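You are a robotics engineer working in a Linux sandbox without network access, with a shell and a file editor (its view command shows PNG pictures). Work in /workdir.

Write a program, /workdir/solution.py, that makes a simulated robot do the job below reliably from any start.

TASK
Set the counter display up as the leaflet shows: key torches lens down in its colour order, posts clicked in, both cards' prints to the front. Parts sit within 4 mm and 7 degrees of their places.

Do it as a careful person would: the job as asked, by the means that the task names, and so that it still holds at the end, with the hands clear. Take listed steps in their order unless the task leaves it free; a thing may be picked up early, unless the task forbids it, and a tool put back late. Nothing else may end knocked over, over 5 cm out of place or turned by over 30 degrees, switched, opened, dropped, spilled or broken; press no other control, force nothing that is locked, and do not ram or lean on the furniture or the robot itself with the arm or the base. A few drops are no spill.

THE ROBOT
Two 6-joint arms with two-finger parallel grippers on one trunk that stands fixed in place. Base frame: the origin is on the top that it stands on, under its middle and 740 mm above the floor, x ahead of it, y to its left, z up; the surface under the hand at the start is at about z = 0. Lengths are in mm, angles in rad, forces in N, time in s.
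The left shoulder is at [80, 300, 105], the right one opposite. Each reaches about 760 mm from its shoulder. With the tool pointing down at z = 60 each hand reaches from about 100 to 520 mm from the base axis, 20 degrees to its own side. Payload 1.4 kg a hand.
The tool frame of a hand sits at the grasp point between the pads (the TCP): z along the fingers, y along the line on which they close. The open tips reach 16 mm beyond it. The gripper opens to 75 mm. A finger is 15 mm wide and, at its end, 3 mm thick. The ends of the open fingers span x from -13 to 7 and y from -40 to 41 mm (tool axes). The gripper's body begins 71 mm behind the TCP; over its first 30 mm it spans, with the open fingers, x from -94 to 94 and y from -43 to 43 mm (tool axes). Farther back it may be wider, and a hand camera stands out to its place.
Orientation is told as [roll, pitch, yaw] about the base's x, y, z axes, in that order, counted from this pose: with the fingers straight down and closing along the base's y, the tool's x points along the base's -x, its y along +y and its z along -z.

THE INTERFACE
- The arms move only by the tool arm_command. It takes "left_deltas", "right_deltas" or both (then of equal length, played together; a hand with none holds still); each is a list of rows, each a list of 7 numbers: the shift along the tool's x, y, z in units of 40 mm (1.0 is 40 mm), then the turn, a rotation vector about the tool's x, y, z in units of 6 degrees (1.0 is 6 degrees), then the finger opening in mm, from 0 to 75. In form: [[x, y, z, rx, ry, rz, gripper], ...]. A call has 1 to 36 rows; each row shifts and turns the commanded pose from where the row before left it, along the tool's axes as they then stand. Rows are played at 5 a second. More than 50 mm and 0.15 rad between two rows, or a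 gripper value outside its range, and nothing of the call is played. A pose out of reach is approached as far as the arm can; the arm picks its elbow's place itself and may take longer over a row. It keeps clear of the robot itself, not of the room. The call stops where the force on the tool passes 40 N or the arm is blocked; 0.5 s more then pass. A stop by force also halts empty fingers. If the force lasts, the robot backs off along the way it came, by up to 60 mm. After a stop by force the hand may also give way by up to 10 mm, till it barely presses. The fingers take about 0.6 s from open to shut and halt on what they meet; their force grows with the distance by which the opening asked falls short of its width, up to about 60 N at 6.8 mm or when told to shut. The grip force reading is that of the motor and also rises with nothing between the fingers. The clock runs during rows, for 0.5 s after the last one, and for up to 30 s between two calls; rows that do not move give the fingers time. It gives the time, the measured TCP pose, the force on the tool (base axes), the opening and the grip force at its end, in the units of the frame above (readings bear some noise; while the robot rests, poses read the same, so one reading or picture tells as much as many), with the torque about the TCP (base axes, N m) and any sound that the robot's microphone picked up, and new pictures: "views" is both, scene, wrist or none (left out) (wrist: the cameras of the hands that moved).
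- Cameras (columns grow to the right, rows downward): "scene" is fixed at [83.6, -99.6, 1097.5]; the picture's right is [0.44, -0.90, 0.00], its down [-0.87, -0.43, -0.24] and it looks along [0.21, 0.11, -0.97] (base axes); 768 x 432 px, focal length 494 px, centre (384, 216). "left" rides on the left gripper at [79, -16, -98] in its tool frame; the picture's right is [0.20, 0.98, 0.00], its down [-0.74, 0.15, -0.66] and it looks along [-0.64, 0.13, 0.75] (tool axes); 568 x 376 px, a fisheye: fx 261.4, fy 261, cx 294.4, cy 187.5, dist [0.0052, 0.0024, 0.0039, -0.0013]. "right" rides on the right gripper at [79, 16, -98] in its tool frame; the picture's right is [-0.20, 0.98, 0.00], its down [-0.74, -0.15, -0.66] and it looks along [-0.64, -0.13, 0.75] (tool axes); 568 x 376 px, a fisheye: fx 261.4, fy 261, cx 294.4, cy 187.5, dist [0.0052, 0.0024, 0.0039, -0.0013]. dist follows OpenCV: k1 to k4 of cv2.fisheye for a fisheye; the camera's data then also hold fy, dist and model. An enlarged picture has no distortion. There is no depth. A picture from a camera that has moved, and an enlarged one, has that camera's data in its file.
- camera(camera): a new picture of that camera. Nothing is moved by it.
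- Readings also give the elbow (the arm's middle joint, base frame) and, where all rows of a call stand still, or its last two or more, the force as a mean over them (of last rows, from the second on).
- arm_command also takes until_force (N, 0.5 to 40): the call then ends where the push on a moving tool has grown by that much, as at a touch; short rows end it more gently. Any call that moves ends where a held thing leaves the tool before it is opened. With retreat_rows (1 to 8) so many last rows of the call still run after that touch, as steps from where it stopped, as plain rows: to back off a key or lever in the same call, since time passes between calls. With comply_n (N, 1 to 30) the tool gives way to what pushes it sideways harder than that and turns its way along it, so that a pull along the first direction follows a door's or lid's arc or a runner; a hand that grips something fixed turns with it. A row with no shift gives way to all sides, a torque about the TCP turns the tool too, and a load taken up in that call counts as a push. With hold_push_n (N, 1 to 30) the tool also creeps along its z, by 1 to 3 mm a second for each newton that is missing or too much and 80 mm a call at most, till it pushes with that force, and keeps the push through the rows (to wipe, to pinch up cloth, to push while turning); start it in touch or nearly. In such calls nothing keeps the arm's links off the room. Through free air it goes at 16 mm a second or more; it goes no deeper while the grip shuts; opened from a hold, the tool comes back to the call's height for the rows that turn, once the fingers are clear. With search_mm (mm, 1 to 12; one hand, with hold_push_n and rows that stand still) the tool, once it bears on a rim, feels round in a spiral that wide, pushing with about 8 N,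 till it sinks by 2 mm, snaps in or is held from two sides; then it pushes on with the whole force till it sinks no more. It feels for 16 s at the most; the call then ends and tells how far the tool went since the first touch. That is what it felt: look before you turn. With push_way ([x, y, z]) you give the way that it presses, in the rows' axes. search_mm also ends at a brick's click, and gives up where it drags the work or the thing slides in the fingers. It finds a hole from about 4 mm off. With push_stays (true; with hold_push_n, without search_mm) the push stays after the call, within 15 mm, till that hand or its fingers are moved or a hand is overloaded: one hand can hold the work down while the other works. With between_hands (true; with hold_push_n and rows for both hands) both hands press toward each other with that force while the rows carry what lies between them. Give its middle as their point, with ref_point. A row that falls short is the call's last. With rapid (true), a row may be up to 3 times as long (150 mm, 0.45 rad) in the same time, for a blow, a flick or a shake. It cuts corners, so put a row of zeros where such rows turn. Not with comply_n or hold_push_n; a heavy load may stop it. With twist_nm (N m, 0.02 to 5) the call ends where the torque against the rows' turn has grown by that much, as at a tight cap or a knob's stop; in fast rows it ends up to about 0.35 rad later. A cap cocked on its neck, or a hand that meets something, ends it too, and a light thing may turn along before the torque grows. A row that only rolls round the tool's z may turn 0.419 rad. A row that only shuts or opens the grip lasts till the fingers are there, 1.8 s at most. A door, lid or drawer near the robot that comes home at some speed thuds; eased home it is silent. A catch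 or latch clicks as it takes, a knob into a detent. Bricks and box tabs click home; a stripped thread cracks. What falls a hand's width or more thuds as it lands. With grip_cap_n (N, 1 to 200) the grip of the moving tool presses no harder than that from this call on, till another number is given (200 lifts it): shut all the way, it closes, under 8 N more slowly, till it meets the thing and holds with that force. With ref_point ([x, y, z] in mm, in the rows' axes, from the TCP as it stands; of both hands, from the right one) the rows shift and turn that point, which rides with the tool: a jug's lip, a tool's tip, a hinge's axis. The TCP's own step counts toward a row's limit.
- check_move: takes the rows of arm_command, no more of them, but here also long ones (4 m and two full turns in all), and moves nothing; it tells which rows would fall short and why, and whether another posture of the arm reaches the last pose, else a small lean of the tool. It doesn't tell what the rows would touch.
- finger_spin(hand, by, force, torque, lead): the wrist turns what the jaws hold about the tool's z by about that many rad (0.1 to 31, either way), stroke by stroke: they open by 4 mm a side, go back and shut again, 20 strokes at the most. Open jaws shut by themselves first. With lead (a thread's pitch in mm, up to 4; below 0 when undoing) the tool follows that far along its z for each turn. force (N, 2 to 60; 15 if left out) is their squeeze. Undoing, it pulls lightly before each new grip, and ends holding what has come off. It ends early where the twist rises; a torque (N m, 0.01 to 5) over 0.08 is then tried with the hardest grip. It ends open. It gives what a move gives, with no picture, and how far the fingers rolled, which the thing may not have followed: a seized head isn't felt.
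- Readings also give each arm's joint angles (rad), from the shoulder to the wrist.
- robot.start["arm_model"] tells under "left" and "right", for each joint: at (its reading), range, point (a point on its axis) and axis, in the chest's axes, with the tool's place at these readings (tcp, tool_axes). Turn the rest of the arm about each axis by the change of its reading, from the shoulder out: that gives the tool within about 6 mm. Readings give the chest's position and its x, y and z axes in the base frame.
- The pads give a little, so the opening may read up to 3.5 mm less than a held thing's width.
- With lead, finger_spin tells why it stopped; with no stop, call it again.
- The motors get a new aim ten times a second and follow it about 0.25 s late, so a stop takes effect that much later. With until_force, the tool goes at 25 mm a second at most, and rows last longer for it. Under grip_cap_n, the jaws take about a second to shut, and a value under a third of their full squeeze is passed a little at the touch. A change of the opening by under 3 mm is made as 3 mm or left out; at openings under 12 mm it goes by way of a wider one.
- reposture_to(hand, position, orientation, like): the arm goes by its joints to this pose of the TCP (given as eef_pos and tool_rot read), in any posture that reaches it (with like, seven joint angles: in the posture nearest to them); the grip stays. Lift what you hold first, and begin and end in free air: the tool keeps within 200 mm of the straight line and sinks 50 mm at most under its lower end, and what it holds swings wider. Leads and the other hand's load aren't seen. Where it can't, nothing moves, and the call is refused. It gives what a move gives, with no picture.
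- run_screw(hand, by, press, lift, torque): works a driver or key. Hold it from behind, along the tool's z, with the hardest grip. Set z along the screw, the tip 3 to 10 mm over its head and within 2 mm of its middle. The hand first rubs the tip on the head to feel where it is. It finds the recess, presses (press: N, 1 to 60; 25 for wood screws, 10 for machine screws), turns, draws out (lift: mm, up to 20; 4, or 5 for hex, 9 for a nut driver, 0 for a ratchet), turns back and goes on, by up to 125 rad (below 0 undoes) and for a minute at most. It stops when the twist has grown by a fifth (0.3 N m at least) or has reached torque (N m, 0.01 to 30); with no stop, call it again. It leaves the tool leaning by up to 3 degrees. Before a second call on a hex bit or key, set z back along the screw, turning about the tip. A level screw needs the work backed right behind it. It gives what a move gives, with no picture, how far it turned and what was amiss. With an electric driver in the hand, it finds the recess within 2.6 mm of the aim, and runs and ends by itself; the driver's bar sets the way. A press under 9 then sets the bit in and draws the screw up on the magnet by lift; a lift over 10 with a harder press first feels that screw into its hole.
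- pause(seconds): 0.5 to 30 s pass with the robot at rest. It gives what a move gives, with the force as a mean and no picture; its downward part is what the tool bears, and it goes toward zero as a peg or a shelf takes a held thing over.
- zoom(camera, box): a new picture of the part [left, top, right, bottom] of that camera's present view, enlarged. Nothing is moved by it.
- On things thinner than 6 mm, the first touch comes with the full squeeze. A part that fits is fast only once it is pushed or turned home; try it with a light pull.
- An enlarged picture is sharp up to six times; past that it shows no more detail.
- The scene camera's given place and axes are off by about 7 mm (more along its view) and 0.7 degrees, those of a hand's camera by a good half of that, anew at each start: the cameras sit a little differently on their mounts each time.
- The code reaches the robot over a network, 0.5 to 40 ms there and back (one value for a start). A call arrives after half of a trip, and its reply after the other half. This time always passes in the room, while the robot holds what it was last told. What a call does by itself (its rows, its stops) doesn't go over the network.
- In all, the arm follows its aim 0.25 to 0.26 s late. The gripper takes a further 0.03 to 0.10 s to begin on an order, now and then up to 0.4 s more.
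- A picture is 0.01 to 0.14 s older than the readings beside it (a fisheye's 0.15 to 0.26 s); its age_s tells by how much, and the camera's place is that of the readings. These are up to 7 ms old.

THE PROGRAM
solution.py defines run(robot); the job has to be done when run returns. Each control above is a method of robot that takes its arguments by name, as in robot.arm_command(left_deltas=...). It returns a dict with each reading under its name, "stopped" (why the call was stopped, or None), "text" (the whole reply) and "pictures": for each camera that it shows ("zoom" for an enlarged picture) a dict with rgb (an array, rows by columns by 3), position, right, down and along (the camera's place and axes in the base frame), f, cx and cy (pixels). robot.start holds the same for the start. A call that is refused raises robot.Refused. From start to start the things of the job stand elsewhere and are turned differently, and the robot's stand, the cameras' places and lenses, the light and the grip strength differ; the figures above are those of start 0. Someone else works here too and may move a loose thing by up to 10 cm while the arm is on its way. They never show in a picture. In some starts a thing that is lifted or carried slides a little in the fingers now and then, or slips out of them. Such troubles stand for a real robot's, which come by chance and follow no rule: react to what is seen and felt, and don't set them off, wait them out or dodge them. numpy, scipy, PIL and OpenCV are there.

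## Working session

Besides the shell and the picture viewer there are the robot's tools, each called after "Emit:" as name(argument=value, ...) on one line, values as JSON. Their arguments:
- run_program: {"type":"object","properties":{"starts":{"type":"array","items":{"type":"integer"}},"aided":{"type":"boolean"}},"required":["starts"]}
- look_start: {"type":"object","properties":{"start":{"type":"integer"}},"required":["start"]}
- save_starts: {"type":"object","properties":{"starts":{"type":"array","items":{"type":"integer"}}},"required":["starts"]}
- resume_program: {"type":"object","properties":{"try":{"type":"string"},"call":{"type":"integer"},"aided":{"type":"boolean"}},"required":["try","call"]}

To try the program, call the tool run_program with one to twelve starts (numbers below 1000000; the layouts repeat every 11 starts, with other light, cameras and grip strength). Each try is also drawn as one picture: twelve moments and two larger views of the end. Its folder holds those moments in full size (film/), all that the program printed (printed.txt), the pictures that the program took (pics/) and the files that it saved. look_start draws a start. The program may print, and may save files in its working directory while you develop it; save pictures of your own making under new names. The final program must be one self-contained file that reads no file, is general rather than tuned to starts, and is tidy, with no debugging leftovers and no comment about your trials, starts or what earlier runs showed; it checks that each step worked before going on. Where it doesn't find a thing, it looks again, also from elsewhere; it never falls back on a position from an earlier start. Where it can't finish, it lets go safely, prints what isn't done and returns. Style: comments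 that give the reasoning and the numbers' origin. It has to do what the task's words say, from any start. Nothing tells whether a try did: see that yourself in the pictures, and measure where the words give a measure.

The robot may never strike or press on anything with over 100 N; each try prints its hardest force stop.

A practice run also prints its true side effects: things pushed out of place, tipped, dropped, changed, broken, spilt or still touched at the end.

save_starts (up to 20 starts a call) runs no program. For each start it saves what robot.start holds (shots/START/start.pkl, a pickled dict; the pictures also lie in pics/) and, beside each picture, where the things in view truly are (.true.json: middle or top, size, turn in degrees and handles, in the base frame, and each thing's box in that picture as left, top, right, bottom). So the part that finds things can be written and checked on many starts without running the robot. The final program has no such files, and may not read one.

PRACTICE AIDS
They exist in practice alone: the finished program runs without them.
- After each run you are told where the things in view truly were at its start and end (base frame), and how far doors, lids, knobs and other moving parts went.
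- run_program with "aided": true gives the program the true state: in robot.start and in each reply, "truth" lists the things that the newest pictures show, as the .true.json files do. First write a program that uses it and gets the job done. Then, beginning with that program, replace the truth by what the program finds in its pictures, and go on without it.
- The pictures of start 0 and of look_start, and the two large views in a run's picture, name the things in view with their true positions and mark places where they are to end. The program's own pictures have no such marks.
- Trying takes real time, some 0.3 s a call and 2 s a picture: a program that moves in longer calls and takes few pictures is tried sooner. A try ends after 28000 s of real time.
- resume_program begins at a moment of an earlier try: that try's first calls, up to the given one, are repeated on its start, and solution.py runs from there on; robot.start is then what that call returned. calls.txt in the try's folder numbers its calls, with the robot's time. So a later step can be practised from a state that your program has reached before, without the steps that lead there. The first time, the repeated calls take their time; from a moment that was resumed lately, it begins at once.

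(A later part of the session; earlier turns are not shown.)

```bash
cd /workdir && cat src/e_fit.py src/f_find.py
```

```text
# ----------------------------------------------------------------------------
# Fitting shapes to the edges in pictures
# ----------------------------------------------------------------------------
NAMES = list(COLOURS)
LOG_COLOURS = np.log(np.array(list(COLOURS.values())) + 12.0)
# The share of a thing's edges that has to be met in a picture; where it truly is, most of them are.
GOOD_MATCH = 0.55


class Fixture:
    """A shape that is fast on a frame, or in the room."""

    def __init__(self, shape, local, parent=None):
        self.shape, self.local, self.parent = shape, local, parent

    @property
    def pose(self):
        return self.local if self.parent is None else self.parent.pose @ self.local

    def twists(self):
        return self.parent.twists()


class Eye:
    """A pinhole camera: its frame (z along the view), its focal length and centre in pixels."""

    def __init__(self, camera, f, centre):
        self.camera, self.f, self.centre = camera, f, centre

    def pixels(self, points):
        c = apply(inv(self.camera.pose), points)
        return c[..., :2] / np.maximum(c[..., 2:], 1.0) * self.f + self.centre

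    def rays(self, pixels):
        xy = (np.asarray(pixels, float) - self.centre) / self.f
        return np.concatenate([xy, np.ones_like(xy[..., :1])], -1) @ self.camera.pose[:3, :3].T

    def on_level(self, pixels, z):
        eye, rays = self.camera.pose[:3, 3], self.rays(pixels)
        return eye + rays * (z - eye[2]) / np.minimum(rays[..., 2:], -1e-6)

    def cast(self, pixels, things):
        """What the model shows at these pixels: depth, thing (-1 for the table), normal and colour."""
        C, rays = self.camera.pose, self.rays(pixels)
        depth = np.minimum(-C[2, 3] / np.minimum(rays[:, 2], -1e-6), 1e4) + 3
        owner, colour, normal = np.full(len(rays), -1), np.zeros(len(rays), int), np.tile(Z, (len(rays), 1))
        for i, thing in enumerate(things):
            T, shape = thing.pose, thing.shape
            seen = apply(inv(C) @ T, shape.corners)
            # A camera does not see its own housing.
            if seen[:, 2].max() < 1 or norm(seen, axis=1).min() < 30:
                continue
            uv = seen[:, :2] / np.maximum(seen[:, 2:], 0.01) * self.f + self.centre
            near = np.flatnonzero(((pixels >= uv.min(0)) & (pixels <= uv.max(0))).all(1))
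            if not len(near):
                continue
            low, high = np.minimum.reduceat(uv, shape.first), np.maximum.reduceat(uv, shape.first)
            u, v = pixels[near].T
            within = (u >= low[:, :1]) & (u <= high[:, :1]) & (v >= low[:, 1:]) & (v <= high[:, 1:])
            eye, local = apply(inv(T), C[:3, 3]), rays[near] @ T[:3, :3]
            for p in np.flatnonzero(within.any(1)):
                piece, k = shape.pieces[p], np.flatnonzero(within[p])
                slope = local[k] @ piece.planes[:, :3].T + 1e-12
                t = -(piece.planes[:, :3] @ eye + piece.planes[:, 3]) / slope
                enters = np.where(slope < 0, t, -np.inf)
                first, k = enters.max(1), near[k]
                hit = (first < np.where(slope > 0, t, np.inf).min(1)) & (first > 0) & (first < depth[k])
                k = k[hit]
                depth[k], owner[k], colour[k] = first[hit], i, NAMES.index(piece.colour)
                normal[k] = piece.planes[enters[hit].argmax(1), :3] @ T[:3, :3].T
        return depth, owner, normal, colour


class View(Eye):
    """An enlarged picture, which has no distortion, and all that may show in it."""

    def __init__(self, picture, camera, scene, tint=0.0):
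        # The centre is told from the picture's corner, pixels are counted from their middle.
        super().__init__(camera, picture["f"], np.array([picture["cx"], picture["cy"]]) - 0.5)
        self.rgb, self.scene, self.tint = picture["rgb"], scene, tint
        self.size = np.array(self.rgb.shape[1::-1])
        # In logarithms an edge on the dark base counts as much as one on a white step.
        self.log = np.log(cv2.GaussianBlur(self.rgb.astype(np.float32), (0, 0), 0.7) + 12)

    def holds(self, pixels, margin=0):
        return ((pixels >= margin) & (pixels <= self.size - 1 - margin)).all(-1)

    def sample(self, pixels):
        p = pixels.astype(np.float32)
        return cv2.remap(self.log, p[..., 0], p[..., 1], cv2.INTER_LINEAR, borderMode=cv2.BORDER_REPLICATE)


class Marks:
    """Points on the edges of a thing that a view should show, with the contrast expected across each."""

    def __init__(self, view, thing, outline=False, count=300):
        self.view, self.thing = view, thing
        shape, T = thing.shape, thing.pose
        facing = shape.faces[..., :3] @ apply(inv(T), view.camera.pose[:3, 3]) + shape.faces[..., 3] > 0
        sharp = (shape.faces[:, 0, :3] * shape.faces[:, 1, :3]).sum(1) < np.cos(24 * DEG)
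        edges = shape.edges[(facing[:, 0] != facing[:, 1]) | (facing[:, 0] & sharp)]
        ends = view.pixels(apply(T, shape.corners))[edges]
        length = np.minimum(norm(ends[:, 1] - ends[:, 0], axis=1), 2000)
        along = np.cumsum(length)
        at = np.arange(1.0, length.sum(), max(2.0, length.sum() / (20 * count)))
        k = np.searchsorted(along, at)
        edges, t = edges[k], ((along[k] - at) / length[k])[:, None]
        across = unit(ends[k, 1] - ends[k, 0])[:, ::-1] * [1, -1]
        points = shape.corners[edges[:, 0]] * t + shape.corners[edges[:, 1]] * (1 - t)
        depth = apply(inv(view.camera.pose) @ T, points)[:, 2]
        uv = view.pixels(apply(T, points))
        k = np.flatnonzero(view.holds(uv, 4) & (depth > 20))
        k = k[::max(1, len(k) // (3 * count))]
        # An edge shows where the two rays beside it meet different surfaces and nothing lies before it.
        scene = [thing] + [other for other in view.scene if other is not thing]
        beside = np.vstack([uv[k] - 0.4 * across[k], uv[k] + 0.4 * across[k]])
        (d0, d1), (o0, o1), (n0, n1), (c0, c1) = (np.split(a, 2) for a in view.cast(beside, scene))
        shows = (np.minimum(d0, d1) > depth[k] * (1 - 3 / view.f) - 0.4) & ((o0 == 0) | (o1 == 0))
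        crease = ((n0 * n1).sum(1) < np.cos(24 * DEG)) & (not (outline or shape.smooth))
        keep = np.flatnonzero(shows & ((c0 != c1) | crease))
        keep = keep[::max(1, round(len(keep) / count))]
        # Light comes from above: an upright face is about two thirds as bright as a level one.
        contrast, k = (LOG_COLOURS[c1] - LOG_COLOURS[c0] + 0.4 * (n1[:, 2:] - n0[:, 2:]))[keep], k[keep]
        # Shadows upset the brightness, so it is left aside where the hue changes enough.
        brightness = contrast.mean(1, keepdims=True)
        hue = contrast - brightness
        self.contrast = hue + brightness / (1 + (norm(hue, axis=1, keepdims=True) / 0.35) ** 4)
        self.hued = norm(hue, axis=1, keepdims=True) > 0.3
        self.points, self.across, self.scale = points[k], across[k], depth[k] / view.f
        self.target, self.weight = uv[k], np.zeros(len(k))

    def __len__(self):
        return len(self.points)

    def search(self, reach):
        """Finds the picture's edge for each point, within reach (mm) across the model's edge."""
        view = self.view
        uv = view.pixels(apply(self.thing.pose, self.points))
        reach = np.clip(reach / self.scale, 2.0, 90)[:, None]
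        steps = np.arange(-np.ceil(reach.max()) - 2, np.ceil(reach.max()) + 2.1, 0.5)
        line = uv[:, None] + steps[:, None] * self.across[:, None]
        side = self.across[:, None, ::-1] * [1, -1]
        profile = sum(view.sample(line + s * side) for s in (-1.5, 0, 1.5)) / 3
        rise, steps = profile[:, 4:] - profile[:, :-4], steps[2:-2]
        expected = norm(self.contrast, axis=1, keepdims=True)
        strength = np.where((expected > 0.45) | self.hued, (rise * unit(self.contrast)[:, None]).sum(2), norm(rise, axis=2))
        # Contrast beyond what is expected earns nothing, so a foreign edge nearby does not win by it.
        score = np.minimum(strength, 0.5 * np.maximum(expected, 0.4)) * np.exp(-(steps / reach) ** 2)
        peak = (strength >= np.roll(strength, 1, 1)) & (strength > np.roll(strength, -1, 1))
        score *= peak & (np.abs(steps) <= reach) & view.holds(line[:, 2:-2], 1)
        best, i = np.clip(score.argmax(1), 1, len(steps) - 2), np.arange(len(uv))
        a, b, c = strength[i, best - 1], strength[i, best], strength[i, best + 1]
        offset = steps[best] + np.clip(0.25 * (c - a) / np.maximum(2 * b - a - c, 1e-6), -0.3, 0.3)
        self.target = uv + offset[:, None] * self.across
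        self.weight = (score[i, best] > 0) * np.clip((b - 0.04 - 0.08 * expected[:, 0]) / 0.08, 0, 1)

    def projection(self):
        """The points' pixels, and how those move with a twist of the thing (points x 2 x 6)."""
        C, points = self.view.camera.pose, apply(self.thing.pose, self.points)
        c = apply(inv(C), points)
        xy = c[:, :2] / c[:, 2:]
        g = (C[:3, :2].T - xy[:, :, None] * C[:3, 2]) * self.view.f / c[:, 2:, None]
        return xy * self.view.f + self.view.centre, np.concatenate([g, np.cross(points[:, None], g)], 2)

    def misses(self):
        uv, J = self.projection()
        return ((uv - self.target) * self.across).sum(1), (J * self.across[:, :, None]).sum(1)

    def equations(self, width):
        """The normal equations for the twist; points more than width (mm) off their edge count little."""
        miss, J = self.misses()
        w = self.weight / (1 + (miss / (0.4 + width / self.scale)) ** 2) ** 2
        # A point is good to half a pixel and 0.25 mm, but neighbours err alike: all count as 25 at the most.
        w *= min(1, 25 / len(self)) / (0.25 + (0.25 / self.scale) ** 2)
        return J.T @ (J * w[:, None]), J.T @ (w * miss)

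    def agreement(self):
        """For each point: does it lie on an edge of the picture?"""
        return (self.weight > 0.3) & (np.abs(self.misses()[0]) < 0.8 + 0.4 / self.scale)


class Fit:
    """The belief's errors that bring some things onto a view's edges. The belief takes them only on accept."""

    def __init__(self, view, things, covariance):
        self.view, self.things, self.P = view, things, covariance
        self.belief = view.camera.belief
        self.start = self.x = self.belief.x.copy()
        self.marks, self.match, self.surprise = [], 0.0, 0.0

    def mark(self, outline, count):
        self.marks = [m for m in (Marks(self.view, thing, outline, count) for thing in self.things) if len(m) > 5]
        if self.marks:
            self.A = np.vstack([m.thing.twists() - self.view.camera.twists() for m in self.marks])
        return bool(self.marks)

    def update(self, P):
        """The Kalman step from the start, under the covariance P: new errors, new covariance's loss, gain."""
        PA = P @ self.A.T
        S = self.A @ PA
        K = inv(np.eye(len(S)) + self.H @ S)
        return self.start + PA @ (K @ self.pull), (PA, K), self.pull @ S @ K @ self.pull

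    def refine(self, x, reaches, count=300):
        """Wide searches use only edges between colours, which cannot be mistaken for a rib beside them."""
        self.belief.x, self.match = x.copy(), 0.0
        for reach in reaches:
            if not self.mark(reach > 1.6, count):
                break
            for widths in ((0.6, 0.3), (0.3, 0.2)):
                for m in self.marks:
                    m.search(reach)
                for width in widths:
                    H, g = zip(*[m.equations(width * reach) for m in self.marks])
                    self.H = block_diag(*H)
                    self.pull = self.H @ self.A @ (self.belief.x - self.start) - np.concatenate(g)
                    self.belief.x, (_, K), _ = self.update(self.P)
        else:
            hits = np.concatenate([m.agreement() for m in self.marks])
            self.match = hits.sum() / (len(hits) + 6)
            self.surprise = (K @ self.pull) @ self.A @ (self.belief.x - self.start)
        self.x, self.belief.x = self.belief.x, self.start.copy()
        return self.match - 0.004 * self.surprise

    def seek(self, tries=4):
        """Tries a grid over what the covariance allows, and refines the best few of its points."""
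        if not self.mark(True, 120):
            return self
        uv, J = zip(*[m.projection() for m in self.marks])
        uv, scale = np.vstack(uv), np.concatenate([m.scale for m in self.marks])
        root = np.linalg.cholesky(self.P + np.diag(1e-6 * np.diag(self.P) + 1e-14))
        J = np.concatenate([j @ a for j, a in zip(J, np.split(self.A @ root, len(J)))])
        # Only a few mixtures of the errors move the picture much; the grid runs along those.
        _, size, modes = np.linalg.svd((J * scale[:, None, None]).reshape(-1, len(root)), full_matrices=False)
        size, modes = np.maximum(size[:6] / np.sqrt(len(uv)), 1e-6), modes[:6]
        pitch = max(1.5, 1.5 * np.median(scale))
        while np.prod(2 * np.floor(2.6 * size / pitch) + 1) > 20000:
            pitch *= 1.1
        grid = np.array(list(itertools.product(*[np.arange(-(2.6 * s // pitch), 2.6 * s // pitch + 1) * pitch / s for s in size])))
        grid, J = grid[norm(grid, axis=1) < 3], J @ modes.T
        less = max(1.0, 0.4 * pitch / np.median(scale))
        small = cv2.resize(self.view.log, None, fx=1 / less, fy=1 / less, interpolation=cv2.INTER_AREA)
        slope = np.concatenate(np.gradient(cv2.GaussianBlur(small, (0, 0), 1.5), axis=(1, 0)), 2) * 1.5 * np.sqrt(2 * np.pi)
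        slope = np.pad(slope, ((1, 1), (1, 1), (0, 0)))
        contrast, across = (np.vstack([getattr(m, key) for m in self.marks]) for key in ("contrast", "across"))
        want = contrast / np.maximum(0.6 * (contrast ** 2).sum(1, keepdims=True), 0.05)
        want = (across[:, :, None] * want[:, None]).reshape(-1, 6).astype(np.float32)
        score = -0.004 * (grid ** 2).sum(1)
        for part in np.array_split(np.arange(len(grid)), 1 + len(grid) // 1000):
            at = ((uv + np.tensordot(grid[part], J, (1, 2)) + 0.5) / less + 1).astype(int)
            seen = slope[at[..., 1].clip(0, len(slope) - 1), at[..., 0].clip(0, slope.shape[1] - 1)]
            score[part] += np.einsum("gpc,pc->gp", seen, want).clip(-0.3, 1).mean(1)
        reaches = [r for r in (2 * pitch, pitch) if r > 2.5] + [2.5, 1.5, 0.8]
        best = (self.refine(self.start, reaches, 150), self.x)
        for _ in range(tries):
            if best[0] > 0.85 or not np.isfinite(score.max()):
                break
            step = grid[score.argmax()]
            score[norm((grid - step) * size, axis=1) < 2.1 * pitch] = -np.inf
            worth = self.refine(self.start + root @ (step @ modes), reaches, 150)
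            if worth > best[0]:
                best = (worth, self.x)
        self.refine(best[1], (1.2, 0.7))
        return self

    def accept(self):
        """Keeps the result. Things are taken to have stayed put unless the picture speaks against it."""
        belief = self.belief
        stayed = self.update(self.P)[2] - self.update(belief.P)[2] < 16
        P = belief.P if stayed else self.P
        belief.x, (PA, K), _ = self.update(P)
        P = P - PA @ K @ self.H @ PA.T
        belief.P = (P + P.T) / 2
        return stayed
# ----------------------------------------------------------------------------
# Finding things by their colours
# ----------------------------------------------------------------------------
def likeness():
    """How well a colour that is seen (column) bears out the one expected (row); the last is "hidden"."""
    table = np.pad(2 * np.eye(len(NAMES), dtype=np.float32) - 1, (0, 1))
    for a, b, worth in (("white", "grey", 0.9), ("navy", "black", 0.5), ("navy", "blue", 0.3), ("grey", "black", -0.3)):
        table[NAMES.index(a), NAMES.index(b)] = table[NAMES.index(b), NAMES.index(a)] = worth
    # Purple in the shade reads as navy, and a gloss on any colour as white or as the table's.
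    table[NAMES.index("purple"), NAMES.index("navy")] = 0.3
    table[[NAMES.index(name) for name in TORCH_COLOURS], NAMES.index("white")] = 0
    # "print" stands for a busy drawing, which may show any colour but the table's.
    table[NAMES.index("print"), 1:-1] = 0.6
    table[NAMES.index("print"), [NAMES.index("navy"), NAMES.index("black")]] = 0
    return table


LIKENESS, HIDDEN = likeness(), len(NAMES)
TABLE_TOP = np.array([(-50, -1000), (690, 1000)])


def pixel_grid(low, high, step):
    return np.stack(np.meshgrid(*[np.arange(a, b + 0.01, step) for a, b in zip(low, high)]), -1)


def tint_of(view):
    """The camera's colour cast, from the bare table: the bluer half of what is not dark where it should lie."""
    pixels = pixel_grid((2, 2), view.size - 3, 6).reshape(-1, 2)
    x, y, _ = view.on_level(pixels, 0).T
    bare = (view.cast(pixels, view.scene)[1] < 0) & (x > 0) & (x < 520) & (y > -450) & (y < 800)
    if bare.sum() < 400:
        return None
    seen = view.sample(pixels[None, bare])[0]
    seen = seen[seen.mean(1) > np.percentile(seen.mean(1), 85) - 0.6]
    seen = seen[np.argsort(seen @ (-2, 1, 1))][len(seen) // 2:]
    return np.median(seen, 0) - LOG_COLOURS[0]


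def colours_at(view, pixels):
    """The nearest of the known colours; light and shade change the brightness, so that counts little."""
    off = (view.sample(pixels) - view.tint)[..., None, :] - LOG_COLOURS[:NAMES.index("print")]
    brightness = off.mean(-1, keepdims=True)
    return (((off - brightness) ** 2).sum(-1) + 0.1 * brightness[..., 0] ** 2).argmin(-1)


def new_colours(view, pixels, without):
    """The colours on a grid of pixels, but for those that show the robot or other known things."""
    others = [body for body in view.scene if body not in without]
    owner = view.cast(pixels.reshape(-1, 2), others)[1].reshape(pixels.shape[:2])
    hidden = ndimage.binary_dilation(owner >= 0) | ~view.holds(pixels)
    return np.where(hidden, HIDDEN, colours_at(view, pixels))


def blobs(view, kind, colours, pixels):
    """Spots on the table where a patch of the kind's colours has about its size."""
    mask = np.isin(colours, [NAMES.index(name) for name in kind.signs])
    labels, count = ndimage.label(ndimage.binary_closing(ndimage.uniform_filter(mask * 1.0, 3) > 0.4, iterations=2))
    sizes = np.sort(np.ptp(kind.sketch.box, axis=0))
    height = apply(kind.rests[0], kind.sketch.centre)[2]
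    spots = []
    for k in range(1, count + 1):
        members = pixels[labels == k]
        spot = view.on_level(members.mean(0), height)
        depth = apply(inv(view.camera.pose), spot)[2]
        area = len(members) * ((pixels[0, 1, 0] - pixels[0, 0, 0]) * depth / view.f) ** 2
        if 0.12 < area / (sizes[1] * sizes[2]) < 3.5 and (spot[:2] > TABLE_TOP[0]).all() and (spot[:2] < TABLE_TOP[1]).all():
            spots.append((area, spot))
    return [spot for _, spot in sorted(spots, key=lambda s: -s[0])]


def resting_poses(view, group, spot, turns=30):
    """Lays the group's rough shape over the colours round a spot, in every rest and turn: (score, pose, oddness), best first."""
    kind, to_first = group[0].kind, inv(group[0].pose)
    parts = [(thing.kind.sketch, to_first @ thing.pose) for thing in group]
    radius = norm(np.vstack([apply(T, shape.box) for shape, T in parts]) - kind.sketch.centre, axis=1).max()
    middle, signs = view.pixels(spot), [NAMES.index(name) for name in kind.signs]
    step = radius * view.f / apply(inv(view.camera.pose), spot)[2] / 18
    seen = new_colours(view, pixel_grid(middle - 31 * step, middle + 31 * step, step), group)
    window = pixel_grid(middle - 21 * step, middle + 21 * step, step)
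    found = [(-1.0, shift(*spot), 0.0)]
    for k, rest in enumerate(kind.rests):
        centre = apply(rest, kind.sketch.centre)
        at = view.on_level(middle, centre[2])
        for yaw in np.arange(*(kind.yaws if k or len(kind.twins) == 1 else (0, 180)), 360 / turns) * DEG:
            pose = on_table(*at[:2], yaw) @ shift(*-centre[:2]) @ rest
            shown = view.cast(window.reshape(-1, 2), [Fixture(shape, pose @ T) for shape, T in parts])[3].reshape(window.shape[:2])
            if np.isin(shown, signs).sum() < 10:
                continue
            # The thing's colours earn where they show, and its own colour costs just outside its outline.
            layers = [(LIKENESS[c][seen], shown == c) for c in np.unique(shown) if c]
            layers.append((-0.7 * np.isin(seen, signs), ndimage.binary_dilation(shown > 0, iterations=2) & (shown == 0)))
            score = sum(cv2.matchTemplate(np.float32(worth), np.float32(where), cv2.TM_CCORR) for worth, where in layers)
            _, best, _, place = cv2.minMaxLoc(score / ((shown > 0).sum() + 5))
            by = view.on_level(middle + (np.array(place) - 10) * step, centre[2]) - at
            found.append((best - kind.oddness[k], moved(pose, by), kind.oddness[k]))
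    return sorted(found, key=lambda f: -f[0])


def colour_match(view, group):
    """How well the colours agree where the group should show, from -1 to 1; less if most of it is hidden."""
    sketches = [Fixture(thing.kind.sketch, thing.pose) for thing in group]
    uv = view.pixels(np.vstack([apply(sketch.pose, sketch.shape.box) for sketch in sketches]))
    step = np.ptp(uv, axis=0).max() / 50
    pixels = pixel_grid(uv.min(0) - 4 * step, uv.max(0) + 4 * step, step)
    shown = view.cast(pixels.reshape(-1, 2), sketches)[3].reshape(pixels.shape[:2])
    seen = new_colours(view, pixels, group)
    spilt = np.isin(seen, [NAMES.index(name) for name in group[0].kind.signs]) & ndimage.binary_dilation(shown > 0, iterations=3)
    spilt &= ~ndimage.binary_dilation(shown > 0)
    inside = (shown > 0) & (seen != HIDDEN)
    return (LIKENESS[shown, seen][inside].sum() - 0.7 * spilt.sum()) / max(inside.sum(), 0.7 * (shown > 0).sum(), 1)


def recognise(view, group, spot):
    """Settles in a close view whether the group lies near the spot. If so, the belief takes it."""
    thing, belief, trials = group[0], group[0].belief, []
    poses = resting_poses(view, group, spot)
    for score, pose, oddness in poses:
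        alike = [apart(pose @ twin, other)[1] < 28 * DEG for *_, other in trials for twin in thing.kind.twins]
        if score < max(0.2, poses[0][0] - 0.2) or any(alike) or len(trials) == 4:
            continue
        # The edges are sought close to where the colours are, but that tells nothing yet of the camera's place.
        thing.put(pose, spread(100, 0.02, 0.02, 30), NUDGED)
        near = np.zeros_like(belief.P)
        near[thing.part, thing.part] = thing.covariance(spread(2.5 + np.ptp(thing.kind.sketch.box) / 70, 5, 1.5, 5))
        fit = Fit(view, group, belief.P.copy())
        worth = fit.refine(Fit(view, group, near).seek(3).x, (2.5, 1.5, 0.8)) - oddness / 2
        belief.x = fit.x.copy()
        colours = colour_match(view, group)
        belief.x = fit.start.copy()
        # In a clear view the right thing meets 0.65 of its edges or more; drawings and other things up to 0.55.
        trials.append((worth + 0.3 * colours + 0.5 * score, worth > 0.62 and colours > 0.3, fit.x, pose))
    _, thing.found, x, pose = max(trials, key=lambda trial: trial[0], default=(0, False, None, None))
    if thing.found:
        thing.put(pose, spread(100, 0.02, 0.02, 30), NUDGED)
        fit = Fit(view, group, belief.P)
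        fit.refine(x, (0.8,))
        fit.accept()
    return thing.found


def colour_order(view, leaflet):
    """The torches' colours in the leaflet's panel, back row first and from the left; None if it can't be read."""
    ring = np.array([level(a) for a in range(0, 360, 20)])[:, (0, 2, 1)] @ LEAFLET_LEAN[:3, :3].T
    points = LEAFLET_DISCS[:, None] + np.vstack([2.5 * ring, 4.5 * ring])
    seen = colours_at(view, view.pixels(apply(leaflet.pose, points)))
    shares = np.array([(seen == NAMES.index(name)).mean(1) for name in TORCH_COLOURS])
    order = [TORCH_COLOURS[k] for k in shares.argmax(0)]
    return order if shares.max(0).min() > 0.25 and sorted(order) == sorted(2 * TORCH_COLOURS) else None
```

```bash
cd /workdir && cat src/g_hand.py src/h_cell.py
```

```text
# ----------------------------------------------------------------------------
# Moving a hand
# ----------------------------------------------------------------------------
def pose_in(reply, side):
    T = shift(*reply[side + "_eef_pos"])
    T[:3, :3] = Rotation.from_euler("xyz", reply[side + "_tool_rot"]).as_matrix()
    return T @ POINTING_DOWN


def camera_in(picture):
    T = shift(*picture["position"])
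    T[:3, :3] = Rotation.from_matrix(np.array([picture["right"], picture["down"], picture["along"]]).T).as_matrix()
    return T


def straight(A, B, pace, swing=0.12):
    """Poses from A to B, at most pace mm and swing rad apart."""
    distance, angle = apart(A, B)
    n = int(np.ceil(max(distance / pace, angle / swing, 1)))
    return [between(A, B, (k + 1) / n) for k in range(n)]


def released(width):
    """The opening that lets go: 4 mm a side, less for a card, which has the torches close behind it."""
    return np.minimum(width + np.minimum(width + 2, 8), 75)


class Hand(Arm):
    """An arm with its controls. It keeps the commanded pose, since rows count from there."""

    # A joint comes to rest this far behind its command (rad); measured on stairs of small steps.
    FRICTION = np.array([0.002, 0.0035, 0.002, 0.004, 0.0045, 0.0045])
    # Points whose travel stands for that of the whole hand.
    OUTLIERS = np.array([(0, 0, 0), (90, 0, -100), (-90, 0, -100), (-44, 0, -200)], float)

    def __init__(self, cell, side, start):
        foot = np.add(start["chest position"], start["arm_model"][side]["point"][0])
        super().__init__(cell.belief, side, shift(*foot[:2].round()))
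        self.cell, self.aim, self.ordered = cell, pose_in(start, side), 75.0
        self.droop, self.held_width = np.zeros(6), 0.0
        # Drawn back and raised, the left arm also turned away from the work.
        self.rest = np.array([0.5 if side == "left" else 0.0, -0.65, 1.8, 1.25, 0, 0])
        self.take(start)

    def take(self, reply):
        self.read(pose_in(reply, self.side))
        self.opening = reply[self.side + "_gripper_width"]

    def bodies(self):
        """What the cameras see of the arm; the fingers come first."""
        fingers = [Fixture(shape, shift(y=side * self.opening / 2), self) for side, shape in zip((1, -1), FINGER_SHAPES)]
        return fingers + [Fixture(shape, np.eye(4), self) for shape in (WRIST_SHAPE, CAMERA_SHAPES[self.side])] + [
            Fixture(shape, self.frames()[k]) for k, shape in LINK_SHAPES.items()]

    def load(self):
        return () if self.held is None else apply(self.held.local, self.held.kind.points)

    def grasp(self):
        """The present hold, told like one of a kind's grasps."""
        return inv(self.held.local), self.held_width, released(self.held_width), 0.0

    def emptied(self):
        return self.opening < max(self.held_width - 8, 0.4 * self.held_width)

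    def command(self, poses, opening=None, **options):
        """Plays poses, given as the motors read them. Returns the last reply."""
        self.ordered = self.ordered if opening is None else float(np.clip(opening, 0, 75))
        for first in range(0, len(poses), 36):
            part = poses[first:first + 36]
            steps = [to_vector(inv(a) @ b) for a, b in zip([self.aim] + part, part)]
            rows = [[*map(float, d[:3] / 40), *map(float, d[3:] / (6 * DEG)), self.ordered] for d in steps]
            reply = self.cell.call("arm_command", **{self.side + "_deltas": rows}, **options)
            short = "out of reach" in reply["text"]
            # After a stop, a row that fell short or a call that feels its way, the command is where the tool is.
            gave = reply["stopped"] or short or "hold_push_n" in options
            self.aim = self.reading(self.q) if gave else part[-1]
            if self.held is not None and self.emptied():
                raise Trouble(f"the {self.held.name} has left the {self.side} hand")
            if short or (reply["stopped"] and "until_force" not in options):
                raise Trouble(f"the {self.side} arm stopped short: {reply['stopped'] or 'out of reach'}")
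        return reply

    def jaws(self, opening, squeeze=200):
        """Opens to that width, or shuts with that force."""
        self.command([self.aim] * 2, opening, grip_cap_n=squeeze)

    def aim_at(self, pose):
        """The command under which the tool comes to rest at this true pose, and the posture there."""
        q = self.posture(pose)
        if leeway(q) < -0.02:
            raise NoWay(f"the {self.side} arm cannot reach a pose")
        lead = self.droop + self.FRICTION * np.tanh((q - self.q) / 0.004)
        return self.reading(np.clip(q + lead, LOWEST, HIGHEST)), q

    def glide(self, pose, pace=20.0, free=True, **options):
        """Goes straight to a true pose. In free air, what it misses by goes into the next aim."""
        aim, q = self.aim_at(pose)
        reply = self.command(straight(self.aim, aim, pace), **options)
        if free:
            self.droop = np.clip(self.droop + 0.6 * (q - self.q), -0.06, 0.06)
        return reply

    def trace(self, postures):
        """Goes slowly through postures that lie close together."""
        poses = [self.aim]
        for pose in self.reading(np.clip(postures + self.droop, LOWEST, HIGHEST)):
            poses += straight(poses[-1], pose, 15, 0.08)
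        self.command(poses[1:])

    def settle(self, pose, near, point=(0, 0, 0), axis=Z, tries=5):
        """Goes to a pose till a point of the tool is that near to its place, and twice as near across an axis."""
        for _ in range(tries):
            miss = apply(self.pose, point) - apply(pose, point)
            along = miss @ axis
            if norm(miss - along * axis) < near and abs(along) < 2 * near and apart(self.pose, pose)[1] < 0.015 * near:
                return
            self.glide(pose)

    def strides(self, a, b):
        """How far the hand goes (mm) between postures."""
        points = [apply(joint_frames(q)[6], self.OUTLIERS) for q in (a, b)]
        return norm(points[0] - points[1], axis=-1).max(-1)

    def route(self, goal, obstacles, opening, margin=18.0):
        """Postures from here to the goal that keep the margin: the shortest way over a net of trial postures."""
        ends, load = np.array([self.q, goal]), self.load()
        at_ends = self.clearance(ends, obstacles, opening, load=load)

        def spare(q):
            # Close to an end the way needs little more room than the end itself has.
            needed = np.min([0.8 * min(gap, 1.25 * gap) - 1 + 0.2 * self.strides(q, end) for gap, end in zip(at_ends, ends)], 0)
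            return np.minimum(self.clearance(q, obstacles, opening, load=load) - np.minimum(needed, margin),
                              leeway(q) - min(leeway(ends).min() - 0.01, 0.03))

        def leg(a, b):
            return np.linspace(a, b, 3 + int(np.abs(b - a) @ (500, 500, 400, 250, 200, 100) / 20))

        if spare(leg(*ends)).min() > 0:
            return ends
        random, tools = self.cell.random, self.frames_at(ends)[6]
        raised = [moved(T, way * d) for T in tools for way in (Z, -T[:3, 2]) for d in (15, 35, 60, 100, 150)]
        raised = self.posture(np.array(raised))
        for count in (40, 100, 250):
            along = np.clip(random.uniform(-0.3, 1.3, (6 * count, 1)), 0, 1)
            nodes = ends[0] + along * (goal - ends[0]) + random.normal(size=(6 * count, 6)) * random.uniform(0.05, 0.6, (6 * count, 1))
            nodes = np.vstack([raised, nodes])
            nodes = nodes[leeway(nodes) > 0.02]
            nodes = np.vstack([ends, nodes[spare(nodes) > 0][:count]])
            lengths = norm((nodes[:, None] - nodes) * (1, 1, 1, 0.7, 0.7, 0.4), axis=2) + 0.05
            clear = set()
            for _ in range(4 * count):
                total, before = dijkstra(lengths, indices=0, return_predecessors=True)
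                if not np.isfinite(total[1]):
                    break
                way = [1]
                while way[0]:
                    way.insert(0, before[way[0]])
                for a, b in zip(way, way[1:]):
                    if (a, b) not in clear and spare(leg(nodes[a], nodes[b])).min() <= 0:
                        lengths[a, b] = lengths[b, a] = np.inf
                        break
                    clear.add((a, b))
                else:
                    return nodes[way]
        raise NoWay(f"no free way for the {self.side} arm")

    def travel(self, goal, opening=None):
        """Goes to a posture round all that is known, more slowly where there is little room."""
        widest, other = max(opening or 0, self.opening), self.cell.other(self)
        direct = np.linspace(self.q, goal, 20)
        if other.held is None and self.clearance(direct, Obstacles(other.blocks(), -np.inf), widest, load=self.load()).min() < 22:
            if np.abs(other.q - other.rest).max() > 0.1 and goal is not self.rest:
                other.park()
        obstacles = self.cell.obstacles(self, transit=True)
        way, poses = self.route(goal, obstacles, widest), []
        for a, b in zip(way, way[1:]):
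            q = np.linspace(a, b, 60)
            tools = self.reading(q)
            pace = np.clip(self.clearance(q[1:], obstacles, widest, load=self.load()) + 10, 15, 45)
            swing = Rotation.from_matrix(np.swapaxes(tools[1:, :3, :3], 1, 2) @ tools[:-1, :3, :3]).magnitude()
            rows = np.maximum.reduce([self.strides(q[1:], q[:-1]) / pace, swing / 0.13, np.full(59, np.abs(b - a).max() / 59 / 0.16)])
            rows = np.r_[0, np.cumsum(rows)] + 1e-9 * np.arange(60)
            # Half a row at each end of a leg eases the start and keeps the late arm from cutting the corner.
            at = np.linspace(0, rows[-1], 2 * int(np.ceil(rows[-1])) + 1)
            t = np.interp(np.r_[at[1::2], rows[-1]], rows, np.linspace(0, 1, 60))
            poses += list(self.reading(a + t[:, None] * (b - a)))
        self.command(straight(self.aim, poses[0], 20) + poses[1:], opening)
        self.droop = np.clip(goal - self.q - self.FRICTION * np.tanh((goal - way[-2]) / 0.004), -0.06, 0.06) * 0.7

    def park(self):
        self.travel(self.rest)

    def rise(self):
        """From the start straight up over the posts' height; the wrist gets that high only when it leans."""
        self.glide(shift(*self.pose[:2, 3], 210) @ turn(z=self.q[0]) @ turn(y=-20 * DEG) @ POINTING_DOWN)

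    def way_out(self, tool, opening, obstacles):
        """The freest straight way (a vector) on which the open fingers come to a grasp or leave it."""
        ways = [way * length for length in (50, 28) for way in (tool[:3, :3] @ FINGER_BACK, Z, -tool[:3, 2], unit(Z - tool[:3, 2]))]
        worths = []
        for way in ways:
            q = self.posture(moved(tool, np.outer(np.linspace(0.15, 1, 7), way)))
            spare = leeway(q).min()
            gaps = self.clearance(q, obstacles, opening, True) if spare > 0.01 else np.full(7, -100)
            worths.append(min(gaps.min(), 3) * 2 + min(gaps[-1], 25) / 5 + min(spare, 0.1) * 30 + norm(way) / 25)
        if max(worths) < -50:
            raise NoWay(f"the {self.side} arm has no way in or out")
        return ways[np.argmax(worths)]
# ----------------------------------------------------------------------------
# The work place: what stands where, and looking at it
# ----------------------------------------------------------------------------
class Cell:
    def __init__(self, robot):
        self.robot, self.belief, self.random = robot, Belief(), np.random.default_rng(0)
        self.hands = {side: Hand(self, side, robot.start) for side in ("left", "right")}
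        self.left, self.right = self.hands.values()
        self.lenses = robot.start["pictures"]
        self.scene_camera = Frame(self.belief, camera_in(self.lenses["scene"]), spread(7, 12, 0.7, 0.7))
        for side, hand in self.hands.items():
            hand.camera = Frame(self.belief, inv(hand.aim) @ camera_in(self.lenses[side]), spread(4, 4, 0.5, 0.5), hand)
        self.things, self.lost, self.tints = [], {}, {}
        # The room's side wall can be as near as 180 mm to the right arm, but the hand starts clear of it.
        self.side_wall, self.far_left = min(-440, self.right.pose[1, 3] - 120), None

    def add(self, kind):
        self.things.append(Thing(self.belief, kind))
        return self.things[-1]

    def call(self, control, **arguments):
        reply = getattr(self.robot, control)(**arguments)
        for hand in self.hands.values():
            hand.take(reply)
        return reply

    def other(self, hand):
        return self.left if hand is self.right else self.right

    def group(self, thing):
        """The thing, and all that stands on it."""
        return [thing] + [other for other in self.things if other is not thing and other.found and other.rides_on(thing)]

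    def lose(self, thing):
        """Till the thing is found again, the hands keep over all places within 100 mm of where it was."""
        points = np.vstack([apply(member.pose, member.shape.box) for member in self.group(thing)])
        reach, top = norm(points[:, :2] - thing.centre[:2], axis=1).max() + 100, np.ptp(points[:, 2])
        self.lost[thing] = (shift(*thing.centre[:2], top / 2), np.array([reach, reach, top / 2, reach]))
        thing.found = False

    def fixed_blocks(self):
        """The pole between the arms with its foot and head, the arms' feet, and the walls (the back one 680 mm off or more)."""
        blocks = [block((-60, 38), (-40, 40), (0, 1000), 40), block((-66, 66), (-66, 66), (0, 50), 66),
                  block((-300, 60), (-110, 110), (430, 1000)), block((680, 900), (-1500, 1500), (0, 1500)),
                  block((-500, 900), (self.side_wall - 200, self.side_wall), (0, 1500))]
        for hand in self.hands.values():
            blocks += placed(hand.local, [block((-38, 38), (-102, 102), (0, 8)), block((-40, 40), (-40, 40), (0, 70), 40)])
        if self.far_left is None:
            # Till they are found, the rack's posts and the leaflet may stand anywhere in these two zones.
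            return blocks + [block((300, 700), (-900, 1200), (0, 165)), block((500, 700), (-900, 1200), (0, 290))]
        # Beyond the job's things lies other work: low parts, and a leaflet of its own behind them.
        return blocks + [block((100, 700), (self.far_left, 1500), (0, 60)), block((460, 700), (self.far_left, 1500), (0, 290))]

    def thing_blocks(self, without=()):
        return [b for thing in self.things if thing.known and not any(thing.rides_on(w) for w in without)
                for b in thing.blocks()] + [zone for thing, zone in self.lost.items() if not thing.found]

    def obstacles(self, hand, transit=False, more=()):
        """All that a hand may meet. On its way it keeps over the height of a lying part, which may have moved."""
        return Obstacles(self.fixed_blocks() + self.thing_blocks([hand]) + self.other(hand).blocks() + list(more), 35 if transit else 0)

    def bodies(self):
        return [thing for thing in self.things if thing.known] + self.left.bodies() + self.right.bodies()

    def view(self, hand, points):
        """An enlarged picture of these points from a hand's camera, or with None from the scene camera."""
        camera, name = (hand.camera, hand.side) if hand else (self.scene_camera, "scene")
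        lens, c = self.lenses[name], apply(inv(camera.pose), points)
        size = np.array(lens["rgb"].shape[1::-1])
        off_axis = np.arctan2(norm(c[:, :2], axis=1), c[:, 2])
        # The fisheye's radius is its angle to within 1 %. Beyond 50 degrees a flat picture is stretched too much.
        radius = np.minimum(off_axis, 50 * DEG) if hand else np.tan(np.minimum(off_axis, 60 * DEG))
        uv = unit(c[:, :2]) * radius[:, None] * lens["f"] + [lens["cx"], lens["cy"]]
        low, high = uv.min(0).clip(0, size), uv.max(0).clip(0, size)
        half = np.maximum((high - low) / 2 + 6, 32)
        middle = (low + high) / 2
        corners = np.r_[(middle - half).clip(0, size - 40), (middle + half).clip(40, size)]
        picture = self.robot.zoom(camera=name, box=[int(v) for v in corners])["pictures"]["zoom"]
        if hand:
            # The picture tells where the camera was read, and so where the arm had crept to by then.
            hand.read(camera_in(picture) @ inv(camera.home))
        return View(picture, camera, self.bodies(), self.tints.get(name, 0.0))

    def close_view(self, hand, things, margin=12):
        points = np.vstack([apply(thing.pose, thing.shape.box) for thing in things])
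        return self.view(hand, (points[:, None] + margin * np.vstack([np.eye(3), -np.eye(3)])).reshape(-1, 3))

    def wide_view(self, hand, points=None):
        """A view of much of the table, from which the camera's colour cast is learnt."""
        view = self.view(hand, apply(hand.camera.pose, box((-1, 1), (-1, 1), [0.8])) if points is None else points)
        tint = tint_of(view)
        if tint is not None:
            view.tint = self.tints[hand.side if hand else "scene"] = tint
        return view

    def calibrate(self, hand):
        """Finds how the camera truly sits on the hand, from the hand's own fingers."""
        reading = pose_in(self.call("pause", seconds=0.5), hand.side)
        picture = self.robot.zoom(camera=hand.side, box=[150, 100, 430, 376])["pictures"]["zoom"]
        hand.camera.home = inv(reading) @ camera_in(picture)
        view = View(picture, hand.camera, hand.bodies())
        fit = Fit(view, view.scene[:2], self.belief.P).seek()
        if fit.match > GOOD_MATCH:
            fit.accept()
        return fit.match > GOOD_MATCH

    def follow(self, view, things, slack=1.0):
        """Corrects the belief about a thing, and others that stand on it, by a view. Tells whether they are there."""
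        P, first = self.belief.P.copy(), things[0]
        P[first.part, first.part] += slack ** 2 * first.slack
        fit = Fit(view, things, P).seek()
        if fit.match < GOOD_MATCH or fit.surprise > 40:
            return False
        fit.accept()
        return True

    def viewpoints(self, hand, points, weights, distances, toward, avoid):
        """Free postures that show many of the points, the best first, each with its worth and what it shows."""
        n, random = 4000, self.random
        along = unit(random.normal(size=(n, 3)) * (1.0 if toward is None else 0.35) + (-0.8 * Z if toward is None else toward))
        eyes = points[random.choice(len(points), n, p=weights / weights.sum())] - along * random.uniform(*distances, (n, 1))
        cameras = from_axes(unit(np.cross(along, random.normal(size=(n, 3)))), along, eyes)
        # The fingers fill the picture's lower part, so the camera aims 10 degrees beyond the points.
        cameras = cameras @ turn(x=-10 * DEG)
        q = hand.posture(cameras @ inv(hand.camera.local))
        keep = leeway(q) > 0.08
        q, cameras, along = q[keep], cameras[keep], along[keep]
        seen = apply(inv(cameras), points)
        inside = (np.abs(seen[..., :2]).max(2) < 0.6 * seen[..., 2]) & (norm(seen, axis=2) < 1.5 * distances[1])
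        liking = 1 - 0.08 * norm(q - hand.q, axis=1) - (0 if toward is None else 0.8 * (1 - along @ toward))
        best = np.argsort(-(inside @ weights) * liking)[:150]
        if len(best):
            best = best[hand.clearance(q[best], self.obstacles(hand, True, avoid), hand.opening, load=hand.load()) > 25][:25]
        scene = [thing for thing in self.things if thing.known and not thing.rides_on(hand)] + self.other(hand).bodies()
        result = []
        for k in best:
            tool = cameras[k] @ inv(hand.camera.local)
            eye = Eye(Fixture(None, cameras[k]), 300, 0)
            own = [Fixture(body.shape, tool @ body.local) for body in hand.bodies()[:3]]
            shows = inside[k] & (eye.cast(eye.pixels(points), scene + own)[0] > seen[k, :, 2] - 30)
            result.append((shows @ weights * liking[k], q[k], shows))
        return sorted(result, key=lambda r: -r[0])

    def move_to_see(self, hands, points, weights, distances, toward=None, avoid=()):
        """Takes one of the hands to where its camera shows the points. Returns it and which points show."""
        options = [(*option, hand) for hand in hands for option in self.viewpoints(hand, points, weights, distances, toward, avoid)[:3]]
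        for worth, q, shows, hand in sorted(options, key=lambda option: -option[0]):
            if worth > 0:
                try:
                    hand.travel(q)
                    return hand, shows
                except NoWay:
                    continue
        raise NoWay("no free place to look from")

    def in_sight(self, hand, thing):
        """The share of the thing that a hand's camera should have before it, unhidden."""
        eye, points = Eye(hand.camera, 300, 0), apply(thing.pose, thing.kind.points)
        seen = apply(inv(hand.camera.pose), points)
        depth = eye.cast(eye.pixels(points), [body for body in self.bodies() if body not in self.group(thing)])[0]
        return np.mean((np.abs(seen[:, :2]).max(1) < 0.8 * seen[:, 2]) & (depth > seen[:, 2] - 15))

    def discover(self, hand, view, things):
        """Seeks in a wide view those of the things that are not known, and looks closer at the likeliest spots."""
        pixels = pixel_grid((0, 0), view.size - 1, 2)
        colours = new_colours(view, pixels, ())
        missing = {thing.kind: thing for thing in things if not thing.known}
        spots = [(*resting_poses(view, self.group(thing), spot, 18)[0][:2], kind)
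                 for kind, thing in missing.items() for spot in blobs(view, kind, colours, pixels)[:8]]
        # The leaflet comes first, since its drawings resemble the parts; else the best match gets a spot.
        for score, pose, kind in sorted(spots, key=lambda spot: -spot[0] - (spot[2] is LEAFLET)):
            thing = next((thing for thing in things if thing.kind is kind and not thing.known), None)
            spot = apply(pose, kind.sketch.centre)
            known = [other for other in self.things if other.known]
            if thing is None or score < 0.25 or view.cast(view.pixels([spot]), known)[1][0] >= 0:
                continue
            group = self.group(thing)
            there = [Fixture(member.kind.sketch, pose @ inv(thing.pose) @ member.pose) for member in group]
            recognise(self.close_view(hand, there, 25), group, spot)

    def take_bearings(self, hand, most):
        """Calibrates an arm on the largest few known things that its camera has in sight."""
        loose = [thing for thing in self.things if thing.known and thing.parent is None and self.in_sight(hand, thing) > 0.5]
        for thing in sorted(loose, key=lambda thing: -norm(thing.shape.box[-1]) / norm(thing.centre - hand.camera.pose[:3, 3]))[:most]:
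            group = self.group(thing)
            self.follow(self.close_view(hand, group, 30), group)

    def search(self, things):
        """Finds things: by the scene camera, then from ever new places with the free hands' cameras."""
        points = box(np.arange(20, 640, 40), np.arange(self.side_wall + 40, self.far_left or 720, 40), [10])
        weights = np.full(len(points), 0.02 if self.far_left else 1.0)
        for thing in things:
            if thing in self.lost:
                weights += np.exp(-(norm(points - self.lost[thing][0][:3, 3], axis=1) / 110) ** 2)
        for attempt in range(14):
            missing = [thing for thing in things if not thing.known]
            if not missing:
                return
            if attempt % 6 == 0:
                for y in (-400, 50, 500):
                    self.discover(None, self.wide_view(None, box((0, 620), (y - 300, y + 300), (0, 100))), missing)
                continue
            hand, shows = self.move_to_see([hand for hand in self.hands.values() if hand.held is None], points, weights, (260, 400))
            weights[shows] *= 0.15
            self.take_bearings(hand, 2)
            self.discover(hand, self.wide_view(hand), missing)
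        if not all(thing.known for thing in things):
            raise Trouble("not found: " + ", ".join(thing.name for thing in things if not thing.known))
```

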